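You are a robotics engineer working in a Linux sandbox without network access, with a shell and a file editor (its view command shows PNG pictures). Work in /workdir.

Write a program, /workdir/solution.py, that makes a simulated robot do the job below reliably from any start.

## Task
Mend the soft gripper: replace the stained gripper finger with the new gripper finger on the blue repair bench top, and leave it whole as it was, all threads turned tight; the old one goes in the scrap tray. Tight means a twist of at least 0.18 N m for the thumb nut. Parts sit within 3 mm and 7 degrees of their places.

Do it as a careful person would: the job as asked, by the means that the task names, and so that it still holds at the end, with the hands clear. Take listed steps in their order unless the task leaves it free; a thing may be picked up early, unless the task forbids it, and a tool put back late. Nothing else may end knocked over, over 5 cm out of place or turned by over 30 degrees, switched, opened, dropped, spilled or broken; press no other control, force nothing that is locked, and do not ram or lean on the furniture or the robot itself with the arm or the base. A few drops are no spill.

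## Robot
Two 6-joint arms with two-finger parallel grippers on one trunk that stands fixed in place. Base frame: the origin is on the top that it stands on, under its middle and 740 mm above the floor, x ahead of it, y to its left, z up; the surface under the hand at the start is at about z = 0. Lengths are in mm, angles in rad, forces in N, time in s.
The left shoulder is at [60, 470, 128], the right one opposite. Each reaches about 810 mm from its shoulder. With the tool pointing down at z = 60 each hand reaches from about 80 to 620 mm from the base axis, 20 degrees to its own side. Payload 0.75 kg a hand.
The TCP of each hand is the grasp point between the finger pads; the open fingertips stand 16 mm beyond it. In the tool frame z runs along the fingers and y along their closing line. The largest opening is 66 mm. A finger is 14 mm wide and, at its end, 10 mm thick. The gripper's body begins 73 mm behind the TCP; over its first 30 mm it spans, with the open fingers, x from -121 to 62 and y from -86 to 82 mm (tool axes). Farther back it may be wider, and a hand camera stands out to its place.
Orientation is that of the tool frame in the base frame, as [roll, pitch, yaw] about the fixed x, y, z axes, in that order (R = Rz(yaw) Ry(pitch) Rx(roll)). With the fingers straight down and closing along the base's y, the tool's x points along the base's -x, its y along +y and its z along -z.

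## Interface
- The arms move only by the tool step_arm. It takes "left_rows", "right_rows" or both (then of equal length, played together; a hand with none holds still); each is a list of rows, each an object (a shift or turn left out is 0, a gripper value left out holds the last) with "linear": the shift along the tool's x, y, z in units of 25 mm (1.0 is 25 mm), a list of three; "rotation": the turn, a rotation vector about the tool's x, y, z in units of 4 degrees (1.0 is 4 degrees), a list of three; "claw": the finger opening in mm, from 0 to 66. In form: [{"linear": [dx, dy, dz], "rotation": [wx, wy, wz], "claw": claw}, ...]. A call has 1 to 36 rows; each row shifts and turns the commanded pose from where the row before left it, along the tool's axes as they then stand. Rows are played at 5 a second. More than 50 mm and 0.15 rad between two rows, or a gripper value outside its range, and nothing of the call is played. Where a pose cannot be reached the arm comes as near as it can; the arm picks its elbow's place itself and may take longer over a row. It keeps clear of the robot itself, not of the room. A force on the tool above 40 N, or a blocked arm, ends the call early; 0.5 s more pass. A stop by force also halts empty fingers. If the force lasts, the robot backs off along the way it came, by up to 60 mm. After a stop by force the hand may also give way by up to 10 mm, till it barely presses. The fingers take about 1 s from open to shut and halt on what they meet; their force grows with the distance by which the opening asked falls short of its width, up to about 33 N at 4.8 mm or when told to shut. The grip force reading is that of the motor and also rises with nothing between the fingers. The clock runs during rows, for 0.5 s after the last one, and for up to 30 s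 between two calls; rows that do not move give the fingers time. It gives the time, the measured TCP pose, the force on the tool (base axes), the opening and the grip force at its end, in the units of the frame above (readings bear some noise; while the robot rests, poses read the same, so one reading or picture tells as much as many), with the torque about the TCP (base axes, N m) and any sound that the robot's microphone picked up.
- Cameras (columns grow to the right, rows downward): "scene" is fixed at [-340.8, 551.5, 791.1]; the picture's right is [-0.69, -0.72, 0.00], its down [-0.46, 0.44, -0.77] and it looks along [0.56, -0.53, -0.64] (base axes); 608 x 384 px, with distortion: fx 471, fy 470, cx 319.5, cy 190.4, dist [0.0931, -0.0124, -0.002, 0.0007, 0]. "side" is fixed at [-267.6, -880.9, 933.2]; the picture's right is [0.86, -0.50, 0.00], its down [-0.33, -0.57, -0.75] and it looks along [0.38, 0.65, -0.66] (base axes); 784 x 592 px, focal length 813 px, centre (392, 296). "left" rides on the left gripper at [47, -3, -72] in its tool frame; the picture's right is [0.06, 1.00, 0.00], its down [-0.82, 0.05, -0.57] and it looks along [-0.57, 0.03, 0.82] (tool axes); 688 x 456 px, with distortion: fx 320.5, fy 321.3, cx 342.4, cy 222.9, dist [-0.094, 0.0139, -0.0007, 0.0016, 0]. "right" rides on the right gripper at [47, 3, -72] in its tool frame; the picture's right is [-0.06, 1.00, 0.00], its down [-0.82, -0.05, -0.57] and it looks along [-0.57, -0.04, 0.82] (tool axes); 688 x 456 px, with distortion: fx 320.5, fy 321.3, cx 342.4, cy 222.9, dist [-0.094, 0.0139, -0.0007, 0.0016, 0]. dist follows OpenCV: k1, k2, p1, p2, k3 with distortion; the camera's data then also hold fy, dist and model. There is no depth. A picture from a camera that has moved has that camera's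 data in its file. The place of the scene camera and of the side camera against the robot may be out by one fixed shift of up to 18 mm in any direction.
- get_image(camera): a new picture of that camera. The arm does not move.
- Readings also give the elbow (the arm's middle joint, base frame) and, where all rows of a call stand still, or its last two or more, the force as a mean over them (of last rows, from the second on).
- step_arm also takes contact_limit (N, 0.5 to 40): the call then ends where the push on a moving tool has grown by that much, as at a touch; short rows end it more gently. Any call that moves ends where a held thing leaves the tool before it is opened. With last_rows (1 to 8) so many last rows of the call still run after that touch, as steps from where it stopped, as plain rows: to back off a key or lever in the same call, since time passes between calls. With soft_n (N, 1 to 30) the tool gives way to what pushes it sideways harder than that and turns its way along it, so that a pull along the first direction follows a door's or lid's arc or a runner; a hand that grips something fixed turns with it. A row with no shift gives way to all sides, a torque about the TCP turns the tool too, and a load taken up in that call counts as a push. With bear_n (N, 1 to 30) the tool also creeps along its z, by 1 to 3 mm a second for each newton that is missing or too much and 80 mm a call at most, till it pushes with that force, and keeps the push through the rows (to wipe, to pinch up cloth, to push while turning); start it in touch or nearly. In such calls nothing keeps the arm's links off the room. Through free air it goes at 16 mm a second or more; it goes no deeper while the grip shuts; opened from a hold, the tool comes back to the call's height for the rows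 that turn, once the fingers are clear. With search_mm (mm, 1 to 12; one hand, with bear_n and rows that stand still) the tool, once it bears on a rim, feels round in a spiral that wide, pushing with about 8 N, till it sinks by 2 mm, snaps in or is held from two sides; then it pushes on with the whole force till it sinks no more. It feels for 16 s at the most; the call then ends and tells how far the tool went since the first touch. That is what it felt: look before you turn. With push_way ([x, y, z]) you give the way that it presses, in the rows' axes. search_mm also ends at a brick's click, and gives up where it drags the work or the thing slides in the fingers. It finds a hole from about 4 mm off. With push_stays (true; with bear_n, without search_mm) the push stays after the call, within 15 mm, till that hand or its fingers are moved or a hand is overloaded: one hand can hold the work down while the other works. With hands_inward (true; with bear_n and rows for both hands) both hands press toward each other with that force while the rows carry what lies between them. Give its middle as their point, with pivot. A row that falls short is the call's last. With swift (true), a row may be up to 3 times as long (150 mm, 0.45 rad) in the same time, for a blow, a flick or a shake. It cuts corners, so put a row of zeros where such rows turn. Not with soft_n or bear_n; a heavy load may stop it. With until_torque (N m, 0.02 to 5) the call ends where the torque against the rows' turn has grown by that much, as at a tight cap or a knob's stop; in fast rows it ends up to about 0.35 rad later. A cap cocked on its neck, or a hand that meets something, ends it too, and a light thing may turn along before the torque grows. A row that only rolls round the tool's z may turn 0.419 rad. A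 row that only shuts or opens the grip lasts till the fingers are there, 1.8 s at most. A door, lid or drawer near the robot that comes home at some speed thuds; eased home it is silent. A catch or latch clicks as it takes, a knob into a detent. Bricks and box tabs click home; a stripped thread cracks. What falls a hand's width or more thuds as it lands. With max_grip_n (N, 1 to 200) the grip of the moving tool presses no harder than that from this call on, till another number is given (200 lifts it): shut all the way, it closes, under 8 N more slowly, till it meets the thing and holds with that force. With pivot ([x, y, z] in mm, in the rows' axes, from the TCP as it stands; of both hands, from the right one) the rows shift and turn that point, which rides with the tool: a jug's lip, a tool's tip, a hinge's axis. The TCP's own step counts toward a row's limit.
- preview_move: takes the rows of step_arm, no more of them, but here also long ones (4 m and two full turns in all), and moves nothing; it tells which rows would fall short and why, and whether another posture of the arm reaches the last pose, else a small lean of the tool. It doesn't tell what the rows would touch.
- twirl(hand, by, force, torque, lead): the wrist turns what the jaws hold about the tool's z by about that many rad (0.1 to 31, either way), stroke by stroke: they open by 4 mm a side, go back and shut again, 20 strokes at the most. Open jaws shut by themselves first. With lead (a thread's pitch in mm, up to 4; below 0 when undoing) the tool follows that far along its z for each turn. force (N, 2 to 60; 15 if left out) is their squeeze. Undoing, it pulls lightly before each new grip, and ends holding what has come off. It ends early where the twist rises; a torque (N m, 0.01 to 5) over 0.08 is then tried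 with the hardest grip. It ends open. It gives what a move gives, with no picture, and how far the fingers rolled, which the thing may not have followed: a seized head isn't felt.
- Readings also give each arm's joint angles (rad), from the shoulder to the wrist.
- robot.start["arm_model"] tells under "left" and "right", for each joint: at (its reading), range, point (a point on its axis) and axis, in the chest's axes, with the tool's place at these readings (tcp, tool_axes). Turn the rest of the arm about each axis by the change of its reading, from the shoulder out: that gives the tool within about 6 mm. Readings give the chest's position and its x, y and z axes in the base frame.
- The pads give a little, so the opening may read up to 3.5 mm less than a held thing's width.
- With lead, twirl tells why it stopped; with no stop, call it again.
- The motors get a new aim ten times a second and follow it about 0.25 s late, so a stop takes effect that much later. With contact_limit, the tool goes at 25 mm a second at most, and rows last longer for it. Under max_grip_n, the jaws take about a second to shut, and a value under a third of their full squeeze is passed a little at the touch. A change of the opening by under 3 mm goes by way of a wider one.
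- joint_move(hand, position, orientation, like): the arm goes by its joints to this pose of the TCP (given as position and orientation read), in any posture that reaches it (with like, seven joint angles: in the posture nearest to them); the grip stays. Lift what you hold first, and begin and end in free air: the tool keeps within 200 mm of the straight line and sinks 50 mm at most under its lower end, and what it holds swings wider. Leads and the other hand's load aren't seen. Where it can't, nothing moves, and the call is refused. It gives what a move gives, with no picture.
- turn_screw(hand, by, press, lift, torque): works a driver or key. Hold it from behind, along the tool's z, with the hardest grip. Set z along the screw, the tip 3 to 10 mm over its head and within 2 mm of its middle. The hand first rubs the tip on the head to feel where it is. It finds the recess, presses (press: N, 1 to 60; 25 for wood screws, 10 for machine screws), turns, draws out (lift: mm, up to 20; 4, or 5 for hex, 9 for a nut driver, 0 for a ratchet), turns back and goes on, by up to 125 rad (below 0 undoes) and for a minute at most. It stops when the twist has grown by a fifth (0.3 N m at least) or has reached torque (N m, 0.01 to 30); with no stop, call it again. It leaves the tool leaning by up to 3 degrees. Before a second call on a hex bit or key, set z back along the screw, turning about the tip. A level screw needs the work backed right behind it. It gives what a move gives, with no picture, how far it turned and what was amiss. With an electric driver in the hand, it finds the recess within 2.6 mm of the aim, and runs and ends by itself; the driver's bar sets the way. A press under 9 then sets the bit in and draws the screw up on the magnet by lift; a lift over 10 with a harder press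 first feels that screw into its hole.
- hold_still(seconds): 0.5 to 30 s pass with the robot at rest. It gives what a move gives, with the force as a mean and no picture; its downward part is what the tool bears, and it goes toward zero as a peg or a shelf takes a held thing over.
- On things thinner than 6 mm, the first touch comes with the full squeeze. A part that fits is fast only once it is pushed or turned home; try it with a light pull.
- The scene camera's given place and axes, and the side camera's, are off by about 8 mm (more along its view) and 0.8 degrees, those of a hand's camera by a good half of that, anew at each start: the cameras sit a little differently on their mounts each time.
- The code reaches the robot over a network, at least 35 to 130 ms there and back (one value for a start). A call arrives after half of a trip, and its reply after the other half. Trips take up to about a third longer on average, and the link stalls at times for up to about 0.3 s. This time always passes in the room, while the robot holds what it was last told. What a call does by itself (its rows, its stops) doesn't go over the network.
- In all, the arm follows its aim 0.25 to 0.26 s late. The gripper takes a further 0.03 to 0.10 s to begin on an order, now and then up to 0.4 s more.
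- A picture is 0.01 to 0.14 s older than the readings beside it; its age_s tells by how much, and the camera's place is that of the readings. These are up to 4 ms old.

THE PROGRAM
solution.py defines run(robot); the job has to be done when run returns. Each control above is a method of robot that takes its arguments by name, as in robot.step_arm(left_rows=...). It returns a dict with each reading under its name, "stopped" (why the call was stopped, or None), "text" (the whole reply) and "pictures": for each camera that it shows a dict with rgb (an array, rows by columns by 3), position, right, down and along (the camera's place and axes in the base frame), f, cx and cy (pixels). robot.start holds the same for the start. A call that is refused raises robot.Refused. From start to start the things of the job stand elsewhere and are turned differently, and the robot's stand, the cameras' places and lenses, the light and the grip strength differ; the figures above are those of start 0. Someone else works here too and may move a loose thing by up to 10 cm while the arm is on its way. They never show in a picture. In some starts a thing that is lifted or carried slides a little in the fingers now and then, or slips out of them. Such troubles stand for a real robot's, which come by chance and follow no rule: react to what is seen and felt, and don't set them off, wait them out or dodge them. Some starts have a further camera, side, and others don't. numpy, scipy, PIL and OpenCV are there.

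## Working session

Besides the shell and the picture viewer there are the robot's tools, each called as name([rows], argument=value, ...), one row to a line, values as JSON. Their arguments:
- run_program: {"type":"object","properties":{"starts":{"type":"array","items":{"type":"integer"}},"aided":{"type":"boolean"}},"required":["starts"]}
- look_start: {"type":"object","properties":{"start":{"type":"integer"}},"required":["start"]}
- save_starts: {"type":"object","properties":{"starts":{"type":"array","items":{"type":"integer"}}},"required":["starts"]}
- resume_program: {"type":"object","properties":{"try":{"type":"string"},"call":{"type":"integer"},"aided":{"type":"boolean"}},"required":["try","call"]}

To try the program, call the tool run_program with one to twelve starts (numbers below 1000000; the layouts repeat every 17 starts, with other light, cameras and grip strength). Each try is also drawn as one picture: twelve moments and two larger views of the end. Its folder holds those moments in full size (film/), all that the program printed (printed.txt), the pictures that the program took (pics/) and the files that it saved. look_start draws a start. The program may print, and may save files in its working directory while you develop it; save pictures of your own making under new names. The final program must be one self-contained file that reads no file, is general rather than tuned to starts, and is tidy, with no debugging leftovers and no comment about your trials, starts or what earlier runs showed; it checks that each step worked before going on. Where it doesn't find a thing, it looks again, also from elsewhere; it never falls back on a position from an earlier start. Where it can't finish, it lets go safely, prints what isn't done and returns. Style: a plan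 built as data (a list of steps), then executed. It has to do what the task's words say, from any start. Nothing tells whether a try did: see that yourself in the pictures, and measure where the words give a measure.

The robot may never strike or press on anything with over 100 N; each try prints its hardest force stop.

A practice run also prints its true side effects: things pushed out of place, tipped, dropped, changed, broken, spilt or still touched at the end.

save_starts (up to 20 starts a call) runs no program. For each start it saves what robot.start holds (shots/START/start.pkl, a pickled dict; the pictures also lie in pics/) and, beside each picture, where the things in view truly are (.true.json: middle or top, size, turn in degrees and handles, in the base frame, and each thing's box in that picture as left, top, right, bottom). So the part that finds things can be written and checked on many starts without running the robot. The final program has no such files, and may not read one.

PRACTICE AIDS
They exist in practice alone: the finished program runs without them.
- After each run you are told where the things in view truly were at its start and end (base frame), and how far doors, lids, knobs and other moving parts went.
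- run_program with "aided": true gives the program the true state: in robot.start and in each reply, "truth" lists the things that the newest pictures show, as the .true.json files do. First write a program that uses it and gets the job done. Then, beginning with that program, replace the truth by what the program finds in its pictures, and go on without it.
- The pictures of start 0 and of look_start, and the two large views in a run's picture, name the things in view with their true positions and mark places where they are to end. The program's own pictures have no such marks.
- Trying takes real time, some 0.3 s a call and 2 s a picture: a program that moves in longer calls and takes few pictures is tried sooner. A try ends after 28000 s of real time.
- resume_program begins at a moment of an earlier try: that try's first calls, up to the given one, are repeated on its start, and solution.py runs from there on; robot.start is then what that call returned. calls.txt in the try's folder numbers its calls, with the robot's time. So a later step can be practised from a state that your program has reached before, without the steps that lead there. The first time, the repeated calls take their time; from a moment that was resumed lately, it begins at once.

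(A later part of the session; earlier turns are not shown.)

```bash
            raise Trouble(f"something is in the way of the {thing.name}")
        self.let_go(hand)

    def put_aside(self, hand):
        sign = np.sign(hand.shoulder[1])
        spots = [self.base([x, sign * y, 0]) for y in (165, 220) for x in SET_ASIDE[hand.side]]
        self.put_down(hand, spots, hand.pose.yaw + 180 + np.arange(0, 360, 30), 25)

    def let_go(self, hand):
        thing = hand.load
        thing.place, thing.hold, hand.load = hand.pose @ thing.hold, None, None
        hand.set_jaws(thing.width + 22)
        hand.rise()

    # ---- at the stud

    def on_stud(self, hand, height):
        """The tool's pose that has the load on the stud's axis, with its underside at that height."""
        thing = hand.load
        tool = self.stud.raised(height) @ thing.hold.inverse
        if thing.is_round:
            tool = tool.turned_about(self.stud.p, [0, 0, self.working_yaw(hand, thing, self.stud.p) + 180 - tool.yaw])
        return tool

    def line_up(self, hand):
        """Brings the load's hole just over the stud."""
        self.carry(hand, self.on_stud(hand, STUD_TOP + 20))
        for _ in range(2):
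            self.check_hold(hand, self.sight(hand))
            if not hand.load.is_well_held:
                raise Trouble(f"the {hand.load.name} has slid in the jaws")
            if hand.is_at(self.on_stud(hand, STUD_TOP + 14), 7, 16, 3):
                break
            hand.go(self.on_stud(hand, STUD_TOP + 14), 2, 6, 8)
        hand.go(self.on_stud(hand, STUD_TOP + 6), 0.9, 4.5, 8)

    def slide_home(self, hand):
        """Lets the load down the stud onto its seat; where it catches, feels round for the way on."""
        seated = self.on_stud(hand, hand.load.seat)
        for _ in range(7):
            height = hand.pose.p[2]
            hand.lower(seated, 2)
            self.check_hold(hand)
            if hand.is_at(seated, 4, 2.5, 5):
                return
            if hand.pose.p[2] > height - 2:
                hand.bear(6, [{}] * 3, search_mm=3)
            if norm((hand.pose.p - seated.p)[:2]) > 4 or hand.pose.p[2] < seated.p[2] - 2.5:
                break
        raise Trouble(f"the {hand.load.name} does not go home")

    def reach_for_nut(self, hand, stud, twist):
        """Brings the open jaws down round the nut on a stud; gives the height of its underside."""
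        nut = self.things["nut"]
        hand.set_jaws(nut.width + 20)
        hand.travel(hand.twisted(stud.raised(hand.SAFE_HEIGHT).p, twist))
        seen = self.see_on_stud(hand, stud, nut)
        if not seen:
            raise Trouble("the thumb nut is not seen on the stud")
        tool = hand.twisted(stud.raised(seen.p[2] + GRIP_HEIGHT).p, twist)
        hand.go(tool.raised(18), 1.5, 4, 8)
        hand.lower(tool)
        return seen.p[2]

    def regrip_nut(self, hand, stud, height, twist, grip=200):
        """Opens the jaws, rolls the wrist back, and grips the nut, whose underside is at that height."""
        nut = self.things["nut"]
        hand.set_jaws(nut.width + 12)
        hand.roll(hand.twist(hand.pose) - twist)
        hand.go(hand.twisted(stud.raised(height + GRIP_HEIGHT).p, twist), 2, 2.5, 8)
        hand.set_jaws(0, grip)
        if not hand.grips(nut):
            raise Trouble("the jaws missed the thumb nut")

    def comes_off(self, hand):
        """Pulls lightly at what the jaws hold; tells whether it rises."""
        height = hand.pose.p[2]
        hand.bear(-4, [{}] * 7)
        return hand.pose.p[2] > height + 1.5

    def unscrew(self, hand, nut):
        try:
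            height = self.reach_for_nut(hand, self.stud, -hand.TWIST)
            for _ in range(14):
                self.regrip_nut(hand, self.stud, height, -hand.TWIST)
                if not hand.roll(-2 * hand.TWIST, PITCH):
                    raise Trouble("the thumb nut does not turn")
                height = min(height + 2 * hand.TWIST / 360 * PITCH, STUD_TOP - 2)
                if height > STUD_TOP - 4 and self.comes_off(hand):
                    break
            else:
                raise Trouble("the thumb nut does not come off")
        finally:
            self.stack.remove("nut")
            nut.place = self.stud.raised(nut.seat + 2)
        self.lift(hand, nut, nut.grasp.inverse)

    def tighten_on(self, hand, stud):
        nut = self.things["nut"]
        if self.reach_for_nut(hand, stud, 30) > nut.seat + 3.5:
            raise Trouble("the thumb nut is not down on the collar")
        self.regrip_nut(hand, stud, nut.seat, 30)
        for _ in range(30):
            hand.roll(3)
            if hand.read("torque")[2] > TIGHT and hand.torque() > 1.6 * TIGHT:
                hand.set_jaws(nut.width + 20)
                return hand.rise()
        raise Trouble("the thumb nut does not get tight")

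    # ---- steps

    def calibrate(self, hand):
        if not hand.calibrate(Picture(self.robot.start["pictures"][hand.side])):
            hand.set_jaws(hand.OPEN)
            if not any(hand.calibrate(self.view(hand, spot)) for spot in SURVEY[hand.side][:2]):
                raise Trouble("the jaws are not recognised in the picture")

    def withdraw(self, hand):
        hand.travel(downward(REST[hand.side]))

    def find_gripper(self, hand):
        for spot in ((220, -20), (220, 90), (220, -140), (320, 0), (140, -60)):
            found = self.recognise_gripper(hand, self.view(hand, spot))
            if found:
                break
        else:
            raise Trouble("the soft gripper is not found")
        seen = hand.camera @ found
        self.base = level([*seen.p[:2], 0], seen.yaw)
        hand.correct(self.base @ found.inverse @ hand.mount.inverse)
        first_read, first_true = hand.reading.p, hand.pose.p
        hand.travel(downward(self.base.p + [-30, np.sign(hand.shoulder[1]) * 170, VIEW_HEIGHT]))
        self.sight(hand)
        # The way that the hand went between the two pictures tells how the soft gripper is truly turned.
        in_base = self.base.inverse @ hand.pose
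        askew = heading(hand.reading.p - first_read) - heading(hand.pose.p - first_true)
        self.base = level(self.base.p, self.base.yaw + askew)
        hand.correct(self.base @ in_base)

    def take_bearings(self, hand):
        for offset in ((0, 0, 180), (-30, 60, 220), (-50, 0, 220)):
            hand.travel(downward(self.base.p + offset))
            if self.correct_pose(hand, hand.look()):
                return
        raise Trouble("the soft gripper is not seen")

    def set_aside(self, hand, thing):
        self.take(hand, thing)
        self.put_aside(hand)
        self.find(hand, thing)

    def lies_in_tray(self, hand, finger):
        tray = self.things["tray"]
        self.find(hand, tray)
        self.find(hand, finger)
        return (abs(tray.place.inverse(finger.place(finger.middle))) < [35, 48, 12]).all()

    def scrap(self, hand, finger):
        tray = self.things["tray"]
        if hand.load or self.is_fitted(finger) or not self.lies_in_tray(hand, finger):
            self.take(hand, finger)
            self.carry(hand, downward([*tray.place.p[:2], 110], self.base.yaw).moved([30, 0, 0]))
            if not self.recognise(hand, hand.look(), tray):
                self.find(hand, tray)
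            askew = (hand.pose @ finger.hold).yaw - hand.pose.yaw
            self.put_down(hand, [tray.place.p], tray.place.yaw - askew + np.array([0, 180]), 0)
            if not self.lies_in_tray(hand, finger):
                raise Trouble("the stained finger is not in the tray")

    def fit(self, hand, thing):
        self.take_well(hand, thing)
        self.line_up(hand)
        self.slide_home(hand)
        self.let_go(hand)
        self.stack.append(self.key_of(thing))
        thing.place = None
        seen = self.see_on_stud(hand, self.stud, thing)
        if not seen or norm(seen.p[:2]) > 2.5 or abs(seen.p[2] - thing.seat) > 4 or abs(seen.yaw) > 6:
            raise Trouble(f"the {thing.name} does not sit in its place")

    def start_thread(self, hand, nut):
        self.take_well(hand, nut)
        for feel_round in (False, True):
            self.line_up(hand)
            hand.lower(self.on_stud(hand, STUD_TOP - 2), 2)
            if feel_round:
                hand.bear(6, [{}] * 3, search_mm=3)
            hand.bear(4, [{"rotation": [0, 0, 2 * hand.TWIST / 16 / 4]}] * 16, until_torque=0.15)
            self.check_hold(hand)
            if not self.comes_off(hand):
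                self.let_go(hand)
                self.stack.append("nut")
                nut.place = None
                return
        raise Trouble("the thread does not take")

    def run_down(self, hand, nut):
        height = self.reach_for_nut(hand, self.stud, hand.TWIST)
        for _ in range(14):
            self.regrip_nut(hand, self.stud, height, hand.TWIST, 12)
            if not hand.roll(2 * hand.TWIST, PITCH, until_torque=0.1):
                hand.set_jaws(nut.width + 20)
                return hand.rise()
            height = max(height - 2 * hand.TWIST / 360 * PITCH, nut.seat)
        raise Trouble("the thumb nut does not come to a stop")

    def tighten(self, hand):
        self.tighten_on(hand, self.stud)

    def tighten_other(self, hand):
        self.tighten_on(hand, self.base @ Pose(p=[0, -self.side * STUD_OFFSET, 0]))

    # ---- between tries

    def other(self, hand):
        return self.hands["left" if hand.side == "right" else "right"]

    def make_room(self, hand):
        self.withdraw(self.other(hand))

    def recover(self, hand):
        """After a failed try: notes a lost load, frees the jaws and rises."""
        thing = hand.load
        if thing and not hand.grips(thing):
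            thing.lost_at, thing.hold, hand.load = (hand.came_from.p + hand.pose.p) / 2, None, None
        if hand.load:
            hand.rise(self.passing_height(hand, [hand.pose]), 7)
            self.check_hold(hand, hand.look())
        else:
            if hand.read("grip_force") > 4 and hand.opening > 10:
                hand.set_jaws(hand.opening + 14)
            hand.rise()
            hand.set_jaws(hand.OPEN)

    def give_up(self, hand):
        """Sets down what the hand holds, and gets out of the way."""
        if hand.load:
            self.put_aside(hand)
        self.withdraw(hand)
E
cat > src/70_plan.py <<'E'


# ------------------------------------------------------------------------------------------------ the plan

class Step(NamedTuple):
    what: str
    action: Callable
    hand: str  # the other one takes over if a loose part is out of this one's reach
    thing: str = None
    tries: int = 3


PLAN = [
    Step("find how the right camera sits", Job.calibrate, "right"),
    Step("find how the left camera sits", Job.calibrate, "left"),
    Step("find the soft gripper", Job.find_gripper, "right"),
    Step("find where the left hand truly is", Job.take_bearings, "left"),
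    Step("find the scrap tray", Job.find, "right", "tray"),
    Step("unscrew the thumb nut", Job.take, "right", "nut", 8),
    Step("set the thumb nut aside", Job.set_aside, "right", "nut", 8),
    Step("set the collar aside", Job.set_aside, "right", "collar", 8),
    Step("put the stained finger in the scrap tray", Job.scrap, "right", "old", 10),
    Step("fit the new finger", Job.fit, "left", "new", 12),
    Step("put the collar back", Job.fit, "right", "collar", 12),
    Step("start the thumb nut on its thread", Job.start_thread, "right", "nut", 12),
    Step("run the thumb nut down", Job.run_down, "right", "nut"),
    Step("turn the thumb nut tight", Job.tighten, "right"),
    Step("see that the other thumb nut is tight too", Job.tighten_other, "left"),
    Step("move the hands clear", Job.withdraw, "left"),
]


def attempt(job, action, *arguments):
    """Runs an action; gives the trouble that it met, if any."""
    try:
        action(job, *arguments)
    except (Trouble, job.robot.Refused) as trouble:
        print(f"  {trouble}")
        return trouble
    return None


def carry_out(job, step):
    print(step.what)
    hand = next((hand for hand in job.hands.values() if hand.load), job.hands[step.hand])
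    things = [job.things[step.thing]] if step.thing else []
    for _ in range(step.tries):
        trouble = attempt(job, Job.make_room, hand) or attempt(job, step.action, hand, *things)
        if not trouble:
            return True
        if attempt(job, Job.recover, hand):
            attempt(job, Job.recover, hand)
        if isinstance(trouble, OutOfReach) and not hand.load:
            hand = job.other(hand)
    attempt(job, Job.give_up, hand)
    return False


def run(robot):
    job = Job(robot)
    for number, step in enumerate(PLAN):
        if not carry_out(job, step):
            print("Not done: " + "; ".join(left.what for left in PLAN[number:]))
            return
    print("Done: the new finger is fitted, both thumb nuts are tight, and the stained finger lies in the scrap tray.")
E
python3 - <<'E'
def sub(f,a,b):
    s=open(f).read(); assert s.count(a)==1,(f,a,s.count(a)); open(f,'w').write(s.replace(a,b))
sub('/workdir/src/10_geometry.py','from collections import Counter\n','')
E
cat > t27.py <<'E'
exec(open('dev.py').read())
import sys
for s in sys.argv[1:]:
    S=pickle.load(open(f'shots/{s}/start.pkl','rb'))
    class R: start=S
    out=[]
    for side in('left','right'):
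        h=Hand(R,side); c=Picture(S['pictures'][side]); F=[]
        f=c.fit
        c.fit=lambda *a,**k:(F.append(f(*a,**k)),F[-1])[1]
        ok=h.calibrate(c); out.append(f"{ok} {len(F)} {F[-1].share:.2f} {(h.mount.p-h.nominal_mount.p).round(0)}")
    print(s,*out)
E
./build.sh trace.py
```

```text
(no output)
```

save_starts(starts=[28,17,18,19,20,21,22,23,24,25,26,27,29,30,31,32,33,34,35,36])

```text
shots/28: start.pkl, pics/000_scene.true.json, pics/000_right.true.json, pics/000_left.true.json, pics/000_side.true.json
shots/17: start.pkl, pics/000_scene.true.json, pics/000_right.true.json, pics/000_left.true.json, pics/000_side.true.json
shots/18: start.pkl, pics/000_scene.true.json, pics/000_right.true.json, pics/000_left.true.json, pics/000_side.true.json
shots/19: start.pkl, pics/000_scene.true.json, pics/000_right.true.json, pics/000_left.true.json, pics/000_side.true.json
shots/20: start.pkl, pics/000_scene.true.json, pics/000_right.true.json, pics/000_left.true.json, pics/000_side.true.json
shots/21: start.pkl, pics/000_scene.true.json, pics/000_right.true.json, pics/000_left.true.json, pics/000_side.true.json
shots/22: start.pkl, pics/000_scene.true.json, pics/000_right.true.json, pics/000_left.true.json, pics/000_side.true.json
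shots/23: start.pkl, pics/000_scene.true.json, pics/000_right.true.json, pics/000_left.true.json, pics/000_side.true.json
shots/24: start.pkl, pics/000_scene.true.json, pics/000_right.true.json, pics/000_left.true.json, pics/000_side.true.json
shots/25: start.pkl, pics/000_scene.true.json, pics/000_right.true.json, pics/000_left.true.json, pics/000_side.true.json
shots/26: start.pkl, pics/000_scene.true.json, pics/000_right.true.json, pics/000_left.true.json, pics/000_side.true.json
shots/27: start.pkl, pics/000_scene.true.json, pics/000_right.true.json, pics/000_left.true.json, pics/000_side.true.json
shots/29: start.pkl, pics/000_scene.true.json, pics/000_right.true.json, pics/000_left.true.json, pics/000_side.true.json
shots/30: start.pkl, pics/000_scene.true.json, pics/000_right.true.json, pics/000_left.true.json, pics/000_side.true.json
shots/31: start.pkl, pics/000_scene.true.json, pics/000_right.true.json, pics/000_left.true.json, pics/000_side.true.json
shots/32: start.pkl, pics/000_scene.true.json, pics/000_right.true.json, pics/000_left.true.json, pics/000_side.true.json
shots/33: start.pkl, pics/000_scene.true.json, pics/000_right.true.json, pics/000_left.true.json, pics/000_side.true.json
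shots/34: start.pkl, pics/000_scene.true.json, pics/000_right.true.json, pics/000_left.true.json, pics/000_side.true.json
shots/35: start.pkl, pics/000_scene.true.json, pics/000_right.true.json, pics/000_left.true.json, pics/000_side.true.json
shots/36: start.pkl, pics/000_scene.true.json, pics/000_right.true.json, pics/000_left.true.json, pics/000_side.true.json
```

```bash
cd /workdir && wc -l src/*.py trace.py && cat src/10_geometry.py src/20_models.py
```

```text
   92 src/10_geometry.py
  148 src/20_models.py
  203 src/30_vision.py
  228 src/40_hand.py
  109 src/50_things.py
  557 src/60_job.py
   65 src/70_plan.py
   84 trace.py
 1486 total
"""Replaces the stained finger of the soft gripper with the new one.

Things are located by fitting edge models to the hand cameras' pictures. The soft gripper itself serves as the
reference that tells where each hand truly is; the jaws in the picture tell how each camera sits on its hand.
"""
from contextlib import suppress
from dataclasses import dataclass
from functools import cached_property
from itertools import permutations, product
from typing import Callable, NamedTuple

import cv2
import numpy as np
from scipy.spatial import ConvexHull
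from scipy.spatial.transform import Rotation

RANDOM = np.random.default_rng(0)


# ------------------------------------------------------------------------------------------------ geometry

class Pose:
    """A rigid transform: the axes R and the origin p of one frame in another."""

    def __init__(self, R=np.eye(3), p=(0, 0, 0)):
        self.R, self.p = np.array(R, float), np.array(p, float)

    def __matmul__(self, other):
        return Pose(self.R @ other.R, self(other.p))

    def __call__(self, points):
        return np.asarray(points, float) @ self.R.T + self.p

    @property
    def inverse(self):
        return Pose(self.R.T, -self.R.T @ self.p)

    @property
    def yaw(self):
        return heading(self.R[:, 0])

    def moved(self, shift):
        return Pose(self.R, self.p + shift)

    def raised(self, height):
        return self.moved([0, 0, height])

    def at_height(self, height):
        return self.raised(height - self.p[2])

    def backed(self, distance):
        return self @ Pose(p=[0, 0, -distance])

    def turned_about(self, point, degrees):
        """This pose, turned about a point and axes of the frame that it is given in."""
        R = turn(degrees)
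        return Pose(R, point - R @ point) @ self


def turn(degrees):
    return Rotation.from_rotvec(degrees, degrees=True).as_matrix()


def turn_of(R):
    return Rotation.from_matrix(R).as_rotvec(degrees=True)


def level(p, yaw=0.0):
    return Pose(turn([0, 0, yaw]), p)


def downward(p, yaw=0.0):
    """A tool pose with the fingers straight down; at yaw 0 its camera looks ahead."""
    return level(p, yaw) @ Pose(np.diag([-1, 1, -1]))


def norm(v):
    return np.linalg.norm(v, axis=-1)


def heading(v):
    return np.degrees(np.arctan2(v[1], v[0]))


def slope(v):
    """How far a unit vector leans from the vertical, in degrees."""
    return np.degrees(np.arccos(np.clip(v[2], -1, 1)))


def wrapped(degrees):
    return (degrees + 180) % 360 - 180


# ------------------------------------------------------------------------------------------------ shapes

def line(a, b, spacing=4.0):
    """Samples of a straight edge, as rows of point and tangent."""
    a, b = np.array(a, float), np.array(b, float)
    count = max(2, round(norm(b - a) / spacing))
    points = a + np.outer((np.arange(count) + 0.5) / count, b - a)
    return np.hstack([points, np.tile((b - a) / norm(b - a), (count, 1))])


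def path(corners, z, spacing=4.0):
    return np.vstack([line((*a, z), (*b, z), spacing) for a, b in zip(corners, corners[1:])])


def ring(x, y, z, radius, count=12):
    a = np.arange(count) * 2 * np.pi / count
    return np.c_[x + radius * np.cos(a), y + radius * np.sin(a), z + 0 * a, -np.sin(a), np.cos(a), 0 * a]


def prism(outline, low, high):
    """The corners of an upright convex solid."""
    return np.array([(x, y, z) for z in (low, high) for x, y in outline], float)


def box(x0, x1, y0, y1, low, high):
    return prism([(x0, y0), (x1, y0), (x1, y1), (x0, y1)], low, high)


def drum(x, y, radius, low, high):
    return prism(ring(x, y, 0, radius, 16)[:, :2], low, high)


class Shape:
    """Edges to look for, and the convex solids that may hide them."""

    def __init__(self, edges=(), solids=()):
        self.edges = np.vstack([np.zeros((0, 6)), *edges])
        self.solids = list(solids)

    def __add__(self, other):
        return Shape([self.edges, other.edges], self.solids + other.solids)

    def at(self, pose):
        return Shape([np.hstack([pose(self.edges[:, :3]), self.edges[:, 3:] @ pose.R.T])],
                     [pose(corners) for corners in self.solids])

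    @property
    def corners(self):
        return np.vstack(self.solids)

    @cached_property
    def faces(self):
        return [ConvexHull(corners).equations for corners in self.solids]

    @cached_property
    def footprints(self):
        return [ConvexHull(corners[:, :2]).equations for corners in self.solids]

    def clearance(self, points):
        """Roughly, how near these points come to the solids."""
        return min((np.atleast_2d(points) @ f[:, :3].T + f[:, 3]).max(1).min() for f in self.faces)

    def lift_over(self, points, near):
        """How far these points have to be raised to be above the bench, and above the solids that near to them."""
        tops = np.zeros(len(points))
        for corners, sides in zip(self.solids, self.footprints):
            over = (points[:, :2] @ sides[:, :2].T + sides[:, 2]).max(1) < near
            tops[over] = np.maximum(tops[over], corners[:, 2].max())
        return (tops - points[:, 2]).max()

    def hides(self, points, eye):
        hidden = np.zeros(len(points), bool)
        for faces in self.faces:
            inside = -(points @ faces[:, :3].T + faces[:, 3] + 0.5)
            rate = (eye - points) @ faces[:, :3].T + 1e-9
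            enters = np.where(rate < 0, inside / rate, 0).max(1)
            hidden |= np.maximum(enters, 0) < np.where(rate > 0, inside / rate, 1).min(1)
        return hidden


def jaws_shape(opening):
    """The outline of the robot's own jaws, in the tool frame."""
    corners = dict(tip=(8.4, 0.4, 16.8), heel=(-1.7, 0.0, 15.9), back=(17.5, 22.1, -30.5), root=(-24.3, 6.3, -48.3),
                   a=(6.1, 3.6, -21.5), b=(10.2, 6.1, -43.5), c=(16.8, 7.2, -50.5), d=(16.9, 8.3, -55.5),
                   e=(2.9, 8.0, -55.7))
    edges = [("tip", "back", 2), ("tip", "heel", 1.2), ("heel", "root", 2), ("a", "b", 2), ("b", "c", 1),
             ("d", "e", 1.5)]
    blade = np.array([corners[k] for k in ("tip", "heel", "back", "root")] + [(-27, 6, -56), (-27, 25, -56), (22, 4, -34)])
    knuckle = np.array([(x, y, z) for x, z in ((21, -32), (27, -42), (27, -56), (-27, -56)) for y in (6, 28)])
    shape = Shape()
    for side in (-1, 1):
        def placed(points):
            return (np.array(points) + [0, opening / 2, 0]) * [1, side, 1]
        shape += Shape([line(placed(corners[a]), placed(corners[b]), spacing) for a, b, spacing in edges],
                       [placed(blade), placed(knuckle)])
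    return shape


def hand_hull(opening):
    """Points on the room that the jaws and the front of the gripper's body take up, in the tool frame."""
    heights = np.arange(16, -56, -4)
    widths = np.interp(heights, (-48, -30, 16), (27, 18, 7))
    depths = np.interp(heights, (-45, -30, 0, 16), (28, 22, 12, 10))
    jaws = [(a * width, side * (opening / 2 + b * depth), z) for z, width, depth in zip(heights, widths, depths)
            for a in (-1, 0, 1) for b in (0, 1) for side in (-1, 1)]
    return np.array(jaws + list(product(np.linspace(-121, 62, 10), np.linspace(-86, 86, 9), [-73])))


def finger_shape():
    """A gripper finger: the origin lies under its stud hole, the tip along -x, the gripping face toward +y."""
    outline = [(-115, 16), (28, 16), (28, -16), (-14, -16), (-115, 10), (-115, 16)]
    edges = [line((x, y, 0), (x, y, 20)) for x, y in ((28, 16), (28, -16))]
    for z in (0, 20):
        edges += [path(outline, z, 3), ring(0, 0, z, 3.5, 16), ring(19, 0, z, 2.8, 12),
                  line((-15, -12, z), (-15, 12, z), 3)]
    return Shape(edges, [prism(outline[:-1], 0, 20)])


def tray_shape():
    edges, solids = [], [box(-90, 90, -60, 60, 0, 4)]
    for side in (-1, 1):
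        edges += [line((-80, 64 * side, 29), (80, 64 * side, 29)), line((94 * side, -50, 29), (94 * side, 50, 29))]
        solids += [box(-94, 94, 59 * side, 64 * side, 0, 29), box(89 * side, 94 * side, -64, 64, 0, 29)]
    return Shape(edges, solids)


def base_shape():
    """The soft gripper without its fingers: the origin lies on the bench between the studs, the housing along +x."""
    edges = [path([(-21.5, -104.5), (142.6, -104.5), (142.6, 104.5), (-21.5, 104.5), (-21.5, -104.5)], 7.7),
             path([(41.9, -65.9), (31.2, -65.9), (31.2, 65.9), (41.9, 65.9)], 35.7)]
    solids = [box(-21.5, 142.6, -104.5, 104.5, 0, 7.7), box(42, 112, -78, 78, 8, 62), box(31.2, 42, -66, 66, 8, 35.7),
              box(112, 136, -20, 20, 14, 54)]
    for side in (-1, 1):
        edges += [ring(x, 94 * side, 10, 1.8) for x in (-11, 132)]
        edges += [path([(61, 80 * side), (61, 93.8 * side), (90, 93.8 * side), (90, 80 * side)], 38.6)]
        solids += [box(-22, 28, 21 * side, 55 * side, 8, 30), box(61, 90, 78 * side, 93.8 * side, 8, 38.6),
                   drum(0, STUD_OFFSET * side, 3, 30, STUD_TOP)]
    return Shape(edges, solids)


STUD_OFFSET, STUD_TOP, PITCH = 38.0, 72.0, 1.0
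MIRROR = Pose(np.diag([1, -1, 1]))
NUT_SHAPE = Shape([ring(0, 0, z, 12.7, 32) for z in (6, 16)] + [ring(0, 0, z, 7.6, 20) for z in (0, 6)]
                  + [ring(0, 0, z, 3.5, 16) for z in (0, 16)], [drum(0, 0, 12.6, 6, 16), drum(0, 0, 7.6, 0, 8)])
COLLAR_SHAPE = Shape([ring(0, 0, z, radius, count) for z in (0, 14) for radius, count in ((13.7, 32), (3.6, 16))],
                     [drum(0, 0, 13.6, 0, 14)])
FINGER_SHAPE, TRAY_SHAPE, BASE_SHAPE = finger_shape(), tray_shape(), base_shape()
```

```bash
cd /workdir && cat src/30_vision.py src/40_hand.py
```

```text
# ------------------------------------------------------------------------------------------------ vision

@dataclass
class Match:
    """A fitted shape: its pose in the camera's frame and the share of its visible edges that the picture bears out."""
    pose: Pose
    share: float
    count: int

    def good(self, share, count):
        return self.share >= share and self.count >= count

    @property
    def evidence(self):
        """How much more of the shape is borne out than chance would give."""
        return (self.share - 0.4) * np.sqrt(self.count)


class Picture:
    BINS = 8
    COLOURS = dict(green=(-9, -0.25, -9, -0.35), brass=(0.05, 0.65, -9, -0.8), brown=(0.12, 0.5, -1.0, -0.4),
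                   red=(0.7, 9, -9, 9), blue=(-9, -0.15, 0.28, 9),
                   white=(-0.02, 0.25, -0.35, -0.06))  # bounds of log(red / green) and of log(blue / green)

    def __init__(self, data):
        self.rgb = np.asarray(data["rgb"], np.float32)
        self.size = np.array(self.rgb.shape[1::-1])
        axes = np.array([data["right"], data["down"], data["along"]], float).T
        self.pose = Pose(Rotation.from_matrix(axes).as_matrix(), data["position"])
        self.focal = np.array([data["f"], data.get("fy", data["f"])])
        self.centre = np.array([data["cx"], data["cy"]]) - 0.5
        self.dist = np.array(data.get("dist", np.zeros(5)), float)
        self.tones = 16 * np.sqrt(self.rgb)
        self.edge_maps = {}

    def project(self, points):
        """Pixels of points in the camera's frame."""
        x, y = np.moveaxis(np.clip(points[..., :2] / np.maximum(points[..., 2:], 1), -2, 2), -1, 0)
        k1, k2, p1, p2, k3 = self.dist
        r = x * x + y * y
        gain = 1 + r * (k1 + r * (k2 + r * k3))
        bent = np.stack([x * gain + 2 * p1 * x * y + p2 * (r + 2 * x * x),
                         y * gain + p1 * (r + 2 * y * y) + 2 * p2 * x * y], -1)
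        return bent * self.focal + self.centre

    def cast(self, pixels, camera, height):
        """Where the rays through these pixels meet a level plane, the camera standing at the given pose."""
        matrix = np.array([[self.focal[0], 0, self.centre[0]], [0, self.focal[1], self.centre[1]], [0, 0, 1]])
        flat = cv2.undistortPoints(np.array(pixels, float).reshape(-1, 1, 2), matrix, self.dist).reshape(-1, 2)
        rays = np.c_[flat, np.ones(len(flat))] @ camera.R.T
        return camera.p + rays * ((height - camera.p[2]) / np.minimum(rays[:, 2:], -1e-3))

    def cover(self, shape, margin=3):
        """The mask of what the solids of a shape, given in the camera's frame, cover."""
        mask = np.zeros(self.rgb.shape[:2], np.uint8)
        for corners in shape.solids:
            pairs = ConvexHull(corners).simplices[:, [0, 1, 1, 2, 2, 0]].reshape(-1, 2)
            steps = np.linspace(0, 1, 8)[:, None, None]
            points = (corners[pairs[:, 0]] * steps + corners[pairs[:, 1]] * (1 - steps)).reshape(-1, 3)
            cv2.fillConvexPoly(mask, cv2.convexHull(np.round(self.project(points)).astype(np.int32)), 1)
        return cv2.dilate(mask, np.ones((2 * margin + 1,) * 2, np.uint8)) > 0

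    def inside(self, pixels, mask=None):
        ok = ((pixels > 3) & (pixels < self.size - 4)).all(-1)
        if mask is not None:
            ok[ok] = ~mask[pixels[ok][:, 1].astype(int), pixels[ok][:, 0].astype(int)]
        return ok

    def coloured(self, colour):
        red, green, blue = np.log(cv2.GaussianBlur(self.rgb, (0, 0), 1.2) + 6).transpose(2, 0, 1)
        a, b, c, d = self.COLOURS[colour]
        return (a < red - green) & (red - green < b) & (c < blue - green) & (blue - green < d)

    def patches(self, colour, mask):
        """The patches of a colour outside the mask: the outline of each, and whether white lies around it."""
        found = cv2.morphologyEx(np.uint8(self.coloured(colour) & ~mask), cv2.MORPH_OPEN, np.ones((2, 2)))
        found = cv2.morphologyEx(found, cv2.MORPH_CLOSE, np.ones((5, 5)))
        white = self.coloured("white") & (self.rgb[..., 1] > 60)
        for outline in cv2.findContours(found, cv2.RETR_EXTERNAL, cv2.CHAIN_APPROX_NONE)[0]:
            if cv2.contourArea(outline) > 60:
                rim = cv2.drawContours(np.zeros_like(found), [outline], 0, 1, 25) > found
                yield outline[:, 0], white[rim].mean() > 0.35

    def outline_poses(self, pixels, camera, corners, attitudes, highest):
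        """Compares an outline with what a convex solid would show in each attitude, lying on the bench or up to
        that much higher. Gives the misfit in pixels and the pose for the attitude that fits best."""
        angles = np.arange(24) * np.pi / 12
        ways = np.array([np.cos(angles), np.sin(angles)])
        centre = (pixels.min(0) + pixels.max(0)) / 2
        turned = corners @ attitudes.transpose(0, 2, 1)
        heights = -turned[..., 2].min(1)
        middles = self.cast(np.tile(centre, (len(heights), 1)), camera, heights[:, None])
        seen = ((pixels - centre) @ ways).max(0) + 0.5
        shown = ((self.project(camera.inverse(turned + middles[:, None])) - centre) @ ways).max(1)
        unshifted = np.eye(24) - ways.T @ ways / 12
        sizes = (shown @ unshifted @ seen) / ((shown @ unshifted) ** 2).sum(1)
        sizes = np.clip(sizes, 1, 1 / (1 - min(highest / camera.p[2], 0.7)))
        gaps = seen - sizes[:, None] * shown
        misfits = (gaps @ unshifted).std(1)
        k = misfits.argmin()
        height = camera.p[2] - (camera.p[2] - heights[k]) / sizes[k]
        return misfits[k], Pose(attitudes[k], self.cast(centre + ways @ gaps[k] / 12, camera, height)[0])

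    def edge_map(self, blur):
        """For each direction, how near each pixel is to an edge that runs that way."""
        if not self.edge_maps:
            smooth = cv2.GaussianBlur(self.tones, (0, 0), 0.8)
            dx, dy = cv2.Sobel(smooth, -1, 1, 0) / 8, cv2.Sobel(smooth, -1, 0, 1) / 8
            strongest = (dx * dx + dy * dy).argmax(2)[..., None]
            dx, dy = (np.take_along_axis(d, strongest, 2)[..., 0] for d in (dx, dy))
            on_edge = cv2.Canny((dx * 16).astype(np.int16), (dy * 16).astype(np.int16), 40, 70, L2gradient=True) > 0
            angle = np.arctan2(dy, dx)
            self.edge_maps[0] = np.array([
                cv2.distanceTransform(np.uint8(~(on_edge & (abs(np.cos(angle - k * np.pi / self.BINS)) > 0.94))),
                                      cv2.DIST_L2, 3) for k in range(self.BINS)])
        if blur not in self.edge_maps:
            nearness = np.exp(-0.5 * (self.edge_maps[0] / blur) ** 2)
            self.edge_maps[blur] = nearness - 0.5 * np.array([cv2.blur(m, (61, 61)) for m in nearness])
        return self.edge_maps[blur]

    def edge_offsets(self, pixels, normals, reach):
        """How far along each normal the most likely edge lies; not a number where there is none."""
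        steps = np.arange(-reach - 1, reach + 1.01, 0.5)
        profile = 0
        for aside in (-1, 0, 1):
            spots = pixels[:, None] + steps[:, None] * normals[:, None] + aside * normals[:, None, ::-1] * [-1, 1]
            profile = profile + cv2.remap(self.tones, spots.astype(np.float32), None, cv2.INTER_CUBIC,
                                          borderMode=cv2.BORDER_REPLICATE) / 3
        change = norm(profile[:, 2:] - profile[:, :-2])
        before, here, after, steps = change[:, :-2], change[:, 1:-1], change[:, 2:], steps[2:-2]
        worth = np.where((here > before) & (here >= after) & (here > 4),
                         np.sqrt(here) * np.exp(-(steps / reach) ** 2), 0)
        offsets = steps + 0.25 * (before - after) / np.minimum(before - 2 * here + after, -1e-6)
        return np.where(worth.max(1) > 0, offsets[np.arange(len(pixels)), worth.argmax(1)], np.nan)

    def fit(self, shape, guess, frame, spread, mask=None):
        """Finds a shape near a guessed pose. It may be off by turns (degrees) about and shifts along the axes of
        the frame, with the given standard deviations. Poses are in the camera's frame."""
        spread = np.array(spread, float)
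        local = shape.at(frame.inverse @ guess)

        def placed(errors, points):
            errors = np.atleast_2d(errors) * spread
            R = frame.R @ turn(errors[:, :3])
            return points @ R.transpose(0, 2, 1) + frame(errors[:, 3:])[:, None]

        def pose_at(error):
            return frame @ Pose(turn(error[:3] * spread[:3]), error[3:] * spread[3:])

        def visible(error):
            pose = pose_at(error)
            edges = local.edges[~local.hides(local.edges[:, :3], pose.inverse.p)]
            pixels = self.project(pose(edges[:, :3]))
            along = self.project(pose(edges[:, :3] + 0.1 * edges[:, 3:])) - pixels
            normals = along[:, ::-1] * [1, -1] / (norm(along)[:, None] + 1e-9)
            ok = self.inside(pixels, mask)
            return edges[ok, :3], normals[ok]

        def sensitivity(error, points):
            pixels = self.project(placed(np.vstack([error, error + 1e-3 * np.eye(6)]), points))
            return pixels[0], np.moveaxis(pixels[1:] - pixels[0], 0, -1) / 1e-3

        def search(points, normals):
            """An annealed random search; gives a few differing starts for the exact fit."""
            pixels, slopes = sensitivity(np.zeros(6), points)
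            bins = np.round(np.arctan2(normals[:, 1], normals[:, 0]) * self.BINS / np.pi).astype(int) % self.BINS
            strength, ways = np.linalg.eigh(np.einsum("nij,nik->jk", slopes, slopes) / len(points))
            swarm = RANDOM.normal(size=(4000, 6)) * 1.2
            for blur in (6, 6, 4, 4, 3, 3, 2, 2, 1.5, 1.5):
                spots = np.clip(np.round(pixels + np.einsum("nij,sj->sni", slopes, swarm, optimize=True)),
                                0, self.size - 1).astype(np.int32)
                score = self.edge_map(blur)[bins, spots[..., 1], spots[..., 0]].mean(1) - 0.002 * (swarm ** 2).sum(1)
                best = swarm[np.argsort(-score)[:60]]
                stride = np.minimum(0.5, 0.6 * blur / np.sqrt(np.maximum(strength, 1e-9)))
                jumps = RANDOM.normal(size=(1200, 6)) * RANDOM.uniform(0.3, 1.5, (1200, 1))
                swarm = np.vstack([best, np.repeat(best, 20, 0) + (jumps * stride) @ ways.T])
            return best[[0, 10, 30]]

        def refine(error):
            share, points = 0.0, []
            for reach in (4, 3, 3, 2.5, 2.5):
                points, normals = visible(error)
                if len(points) < 8:
                    return 0.0, 0, error
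                pixels, slopes = sensitivity(error, points)
                offsets = np.nan_to_num(self.edge_offsets(pixels, normals, reach), nan=99)
                slopes, step = np.einsum("nij,ni->nj", slopes, normals), np.zeros(6)
                for _ in range(5):
                    weighted = slopes.T / (1 + ((offsets - slopes @ step) / (reach / 4)) ** 2) ** 2
                    step = np.linalg.solve(weighted @ slopes + np.eye(6), weighted @ offsets - error)
                error = error + step
                share = np.exp(-0.5 * ((offsets - slopes @ step) / 0.7) ** 2).mean()
            return share, len(points), error

        points, normals = visible(np.zeros(6))
        if len(points) < 8:
            return Match(guess, 0.0, 0)
        some = RANDOM.permutation(len(points))[:200]
        fits = [refine(start) for start in (np.zeros(6), *search(points[some], normals[some]))]
        share, count, error = max(fits, key=lambda fit: fit[0] - 0.002 * fit[2] @ fit[2])
        return Match(pose_at(error) @ frame.inverse @ guess, share, count)



# ------------------------------------------------------------------------------------------------ hands

class Trouble(Exception):
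    """A step did not work out."""


class OutOfReach(Trouble):
    """This hand cannot get at a thing; the other one may."""


class Hand:
    """One arm with its jaws and its camera. Poses are true ones: the readings, less the error seen in pictures."""
    OPEN = 66.0
    TWIST = 160.0  # how far the wrist is rolled either way, in degrees
    SAFE_HEIGHT = 130.0  # from here on, the hand and its load pass over everything on the bench
    PITCHES = (-52, 32)  # how far the hand can lean about its closing line before its body meets the bench
    PLAY = np.array([1.5, 9.0, 5.0, 1.5, 2.5, 1.5]) / 1000  # a low guess at half of each joint's dead band, in rad

    def __init__(self, robot, side):
        self.robot, self.side = robot, side
        self.model = robot.start["arm_model"][side]
        self.chest = Pose(np.array(robot.start["chest axes"]).T, robot.start["chest position"])
        self.shoulder = self.chest(self.model["point"][0])
        self.reply = robot.start
        self.command = self.reading
        self.rest_lag = np.zeros(6)
        self.error = Pose()
        self.nominal_mount = self.reading.inverse @ Picture(robot.start["pictures"][side]).pose
        self.mount = self.nominal_mount
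        self.load = None
        self.came_from = self.pose

    def read(self, name):
        return np.array(self.reply[f"{self.side}_{name}"])

    @property
    def reading(self):
        return Pose(Rotation.from_euler("xyz", self.read("orientation")).as_matrix(), self.read("position"))

    @property
    def pose(self):
        return Pose(self.error.R @ self.reading.R, self.reading.p + self.error.p)

    @property
    def camera(self):
        return self.pose @ self.mount

    @property
    def opening(self):
        return float(self.read("width"))

    def correct(self, true_pose):
        self.error = Pose(true_pose.R @ self.reading.R.T, true_pose.p - self.reading.p)

    def as_read(self, pose):
        return Pose(self.error.R.T @ pose.R, pose.p - self.error.p)

    def jacobian(self):
        link, axes, points = self.chest, [], []
        for angle, at, point, axis in zip(self.read("joint angles"), *(self.model[k] for k in ("at", "point", "axis"))):
            if any(axis):
                axes.append(link.R @ axis)
                points.append(link(point))
                link = link @ Pose().turned_about(point, np.array(axis) * np.degrees(angle - at))
        return np.vstack([np.cross(axes, self.reading.p - np.array(points)).T, np.transpose(axes)])

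    def joint_steps(self, pose):
        """The small joint turns that lead from the reading to this pose."""
        gap = np.r_[pose.p - self.reading.p, np.radians(turn_of(pose.R @ self.reading.R.T))]
        return np.linalg.solve(self.jacobian(), gap)

    def led(self, pose, lag):
        """The command that lies ahead of a pose by this lag in the joints."""
        gap = self.jacobian() @ lag
        return Pose(turn(np.degrees(gap[3:])) @ pose.R, pose.p + gap[:3])

    def bearing(self, point):
        return heading(point - self.shoulder)

    def twist(self, pose):
        """How far the wrist is rolled at this pose."""
        return wrapped(pose.yaw - 180 - self.bearing(pose.p))

    def twisted(self, point, twist):
        """The downward pose at a point with the wrist rolled so far."""
        return downward(point, self.bearing(np.array(point)) + twist)

    def way(self, start, goal, stride=40.0, stride_degrees=7.5):
        """Poses that ease over from a start to a goal, rolling the way that the wrist allows."""
        roll = self.twist(goal) - self.twist(start) + self.bearing(goal.p) - self.bearing(start.p)
        lean = turn_of(turn([0, 0, -roll]) @ goal.R @ start.R.T)
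        count = max(norm(goal.p - start.p) / stride, (abs(roll) + norm(lean)) / stride_degrees)
        t = np.linspace(0, 1, 1 + (int(np.ceil(count * 1.5)) if count > 1 else 1))
        return [Pose(turn([0, 0, roll * s]) @ turn(lean * s) @ start.R, start.p + s * (goal.p - start.p))
                for s in t * t * (3 - 2 * t)]

    @staticmethod
    def rows(poses):
        steps = [before.inverse @ pose for before, pose in zip(poses, poses[1:])]
        return [{"linear": (step.p / 25).tolist(), "rotation": (turn_of(step.R) / 4).tolist()} for step in steps]

    def reaches(self, goal):
        """Asks whether the arm could come down to this pose from above."""
        above, low = (self.as_read(goal.at_height(z)) for z in (self.SAFE_HEIGHT, goal.p[2] - 6))
        poses = self.way(self.command, above, 100, 30) + self.way(above, low, 100)[1:]
        return "fall short" not in self.robot.preview_move(**{self.side + "_rows": self.rows(poses)})["text"]

    def play(self, rows, **options):
        """Plays rows; tells whether they ran to their end."""
        for first in range(0, len(rows), 36):
            self.came_from = self.pose
            self.reply = self.robot.step_arm(**{self.side + "_rows": rows[first:first + 36]}, **options)
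            if self.reply["stopped"] or "out of reach" in self.reply["text"]:
                self.settle()
                return False
        return True

    def settle(self):
        """Sets the command to where the hand has got to, so that the arm neither pushes nor pulls."""
        for self.command in (self.led(self.reading, self.rest_lag), self.reading):
            with suppress(self.robot.Refused):
                self.reply = self.robot.joint_move(
                    hand=self.side, position=self.command.p.tolist(), like=self.read("joint angles").tolist(),
                    orientation=Rotation.from_matrix(self.command.R).as_euler("xyz").tolist())
                return

    def shift(self, goal, stride=40.0, **options):
        """One move that allows for the joints' friction, and learns from how they followed."""
        before, goal = self.reading, self.as_read(goal)
        steps = self.joint_steps(goal)
        command = self.led(goal, self.rest_lag + self.PLAY * np.clip(steps / 0.002, -1, 1))
        rows = self.rows(self.way(self.command, command, stride)) + [{}]
        self.command = command
        if not self.play(rows, **options):
            return False
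        moved, lag = -self.joint_steps(before), self.joint_steps(command)
        self.rest_lag = np.where(abs(moved) > 0.003, lag - np.sign(moved) * self.PLAY,
                                 np.clip(self.rest_lag, lag - self.PLAY, lag + self.PLAY))
        stuck = (abs(steps) > 0.002) & (abs(moved) < np.minimum(0.003, 0.3 * abs(steps)))
        self.rest_lag += stuck * np.sign(steps) * self.PLAY / 2
        return True

    def is_at(self, goal, sideways, upward, degrees=2.0):
        gap, twist = goal.p - self.pose.p, norm(turn_of(goal.R @ self.pose.R.T))
        return norm(gap[:2]) <= sideways and abs(gap[2]) <= upward and twist <= degrees

    def go(self, goal, sideways=15.0, upward=15.0, stride=40.0, degrees=2.0):
        """Moves through free air, and corrects what the soft joints leave over."""
        for _ in range(4):
            if self.is_at(goal, sideways, upward, degrees):
                return
            if not (self.shift(goal, stride, contact_limit=25) if stride <= 8 else self.shift(goal, stride)):
                raise Trouble(f"the {self.side} hand was stopped on its way")
            stride = min(stride, 8)
        if not self.is_at(goal, sideways + 10, upward + 10, degrees + 3):
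            raise Trouble(f"the {self.side} hand does not get to {np.round(goal.p)}")

    def rise(self, height=SAFE_HEIGHT, slack=15.0):
        if self.pose.p[2] < height - slack:
            self.go(self.pose.at_height(height), upward=slack, stride=20, degrees=4)

    def travel(self, goal):
        """Goes up, across and down again."""
        if not self.is_at(goal, 15, np.inf, 4):
            self.rise()
            self.go(goal.at_height(max(goal.p[2], self.SAFE_HEIGHT)), degrees=4)
        self.go(goal, stride=25, degrees=4)

    def lower(self, goal, beyond=0.0):
        """Goes straight down to the goal, aiming a little beyond it if told, or till it touches."""
        lag = self.rest_lag
        for _ in range(3):
            if not self.shift(goal.raised(-beyond), 6, contact_limit=12) or self.pose.p[2] < goal.p[2] + 1.5:
                break
        if beyond and self.rest_lag is not lag:
            self.rest_lag = lag
            self.settle()

    def bear(self, force, rows, **options):
        """Plays rows while pushing straight down with that force, or pulling up if it is below zero."""
        way = self.reading.R.T @ [0, 0, -np.sign(force)]
        if self.play(rows, bear_n=abs(force), push_way=way.tolist(), **options):
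            self.settle()

    def roll(self, degrees, lead=0.0, stride=22.0, **options):
        """Rolls the wrist, clockwise seen from above, following a thread of that lead."""
        count, sink = int(abs(degrees) // stride) + 1, lead * degrees / 360
        self.command = self.command @ Pose(turn([0, 0, degrees]), [0, 0, sink])
        row = {"rotation": [0, 0, degrees / count / 4], "linear": [0, 0, sink / count / 25]}
        return self.play([row] * count + [{}], **options)

    def torque(self):
        """The twist that the wrist exerts, clockwise seen from above, as a mean of several readings."""
        readings = [self.read("torque")[2]]
        for _ in range(3):
            self.play([{}])
            readings.append(self.read("torque")[2])
        return np.mean(readings)

    def set_jaws(self, opening, grip=200):
        self.play([{"claw": min(opening, self.OPEN)}, {}], max_grip_n=grip)

    def grips(self, thing):
        return 10 < self.opening < thing.width + 3 and self.read("grip_force") > 4

    def look(self):
        return Picture(self.robot.get_image(camera=self.side)["pictures"][self.side])

    def jaws_mask(self, picture, margin=3):
        return picture.cover(jaws_shape(self.opening).at(self.mount.inverse), margin)

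    def own_mask(self, picture):
        """What the jaws and their load hide."""
        load = self.load.shape.at(self.mount.inverse @ self.load.hold) if self.load else Shape()
        return self.jaws_mask(picture) | picture.cover(load, 6)

    def calibrate(self, picture):
        """Finds how the camera sits on the hand, from the open jaws in its picture."""
        jaws, nominal = Shape([jaws_shape(self.OPEN).edges]), self.nominal_mount.inverse
        for shift in [(0, 0, 0), *product((-9, 9), repeat=3)]:
            guess = nominal.moved(shift)
            match = picture.fit(jaws, guess, Pose(guess.R), [0.35] * 3 + [4] * 3)
            if match.good(0.68, 100):
                self.mount = match.pose.inverse
                return True
        return False
```

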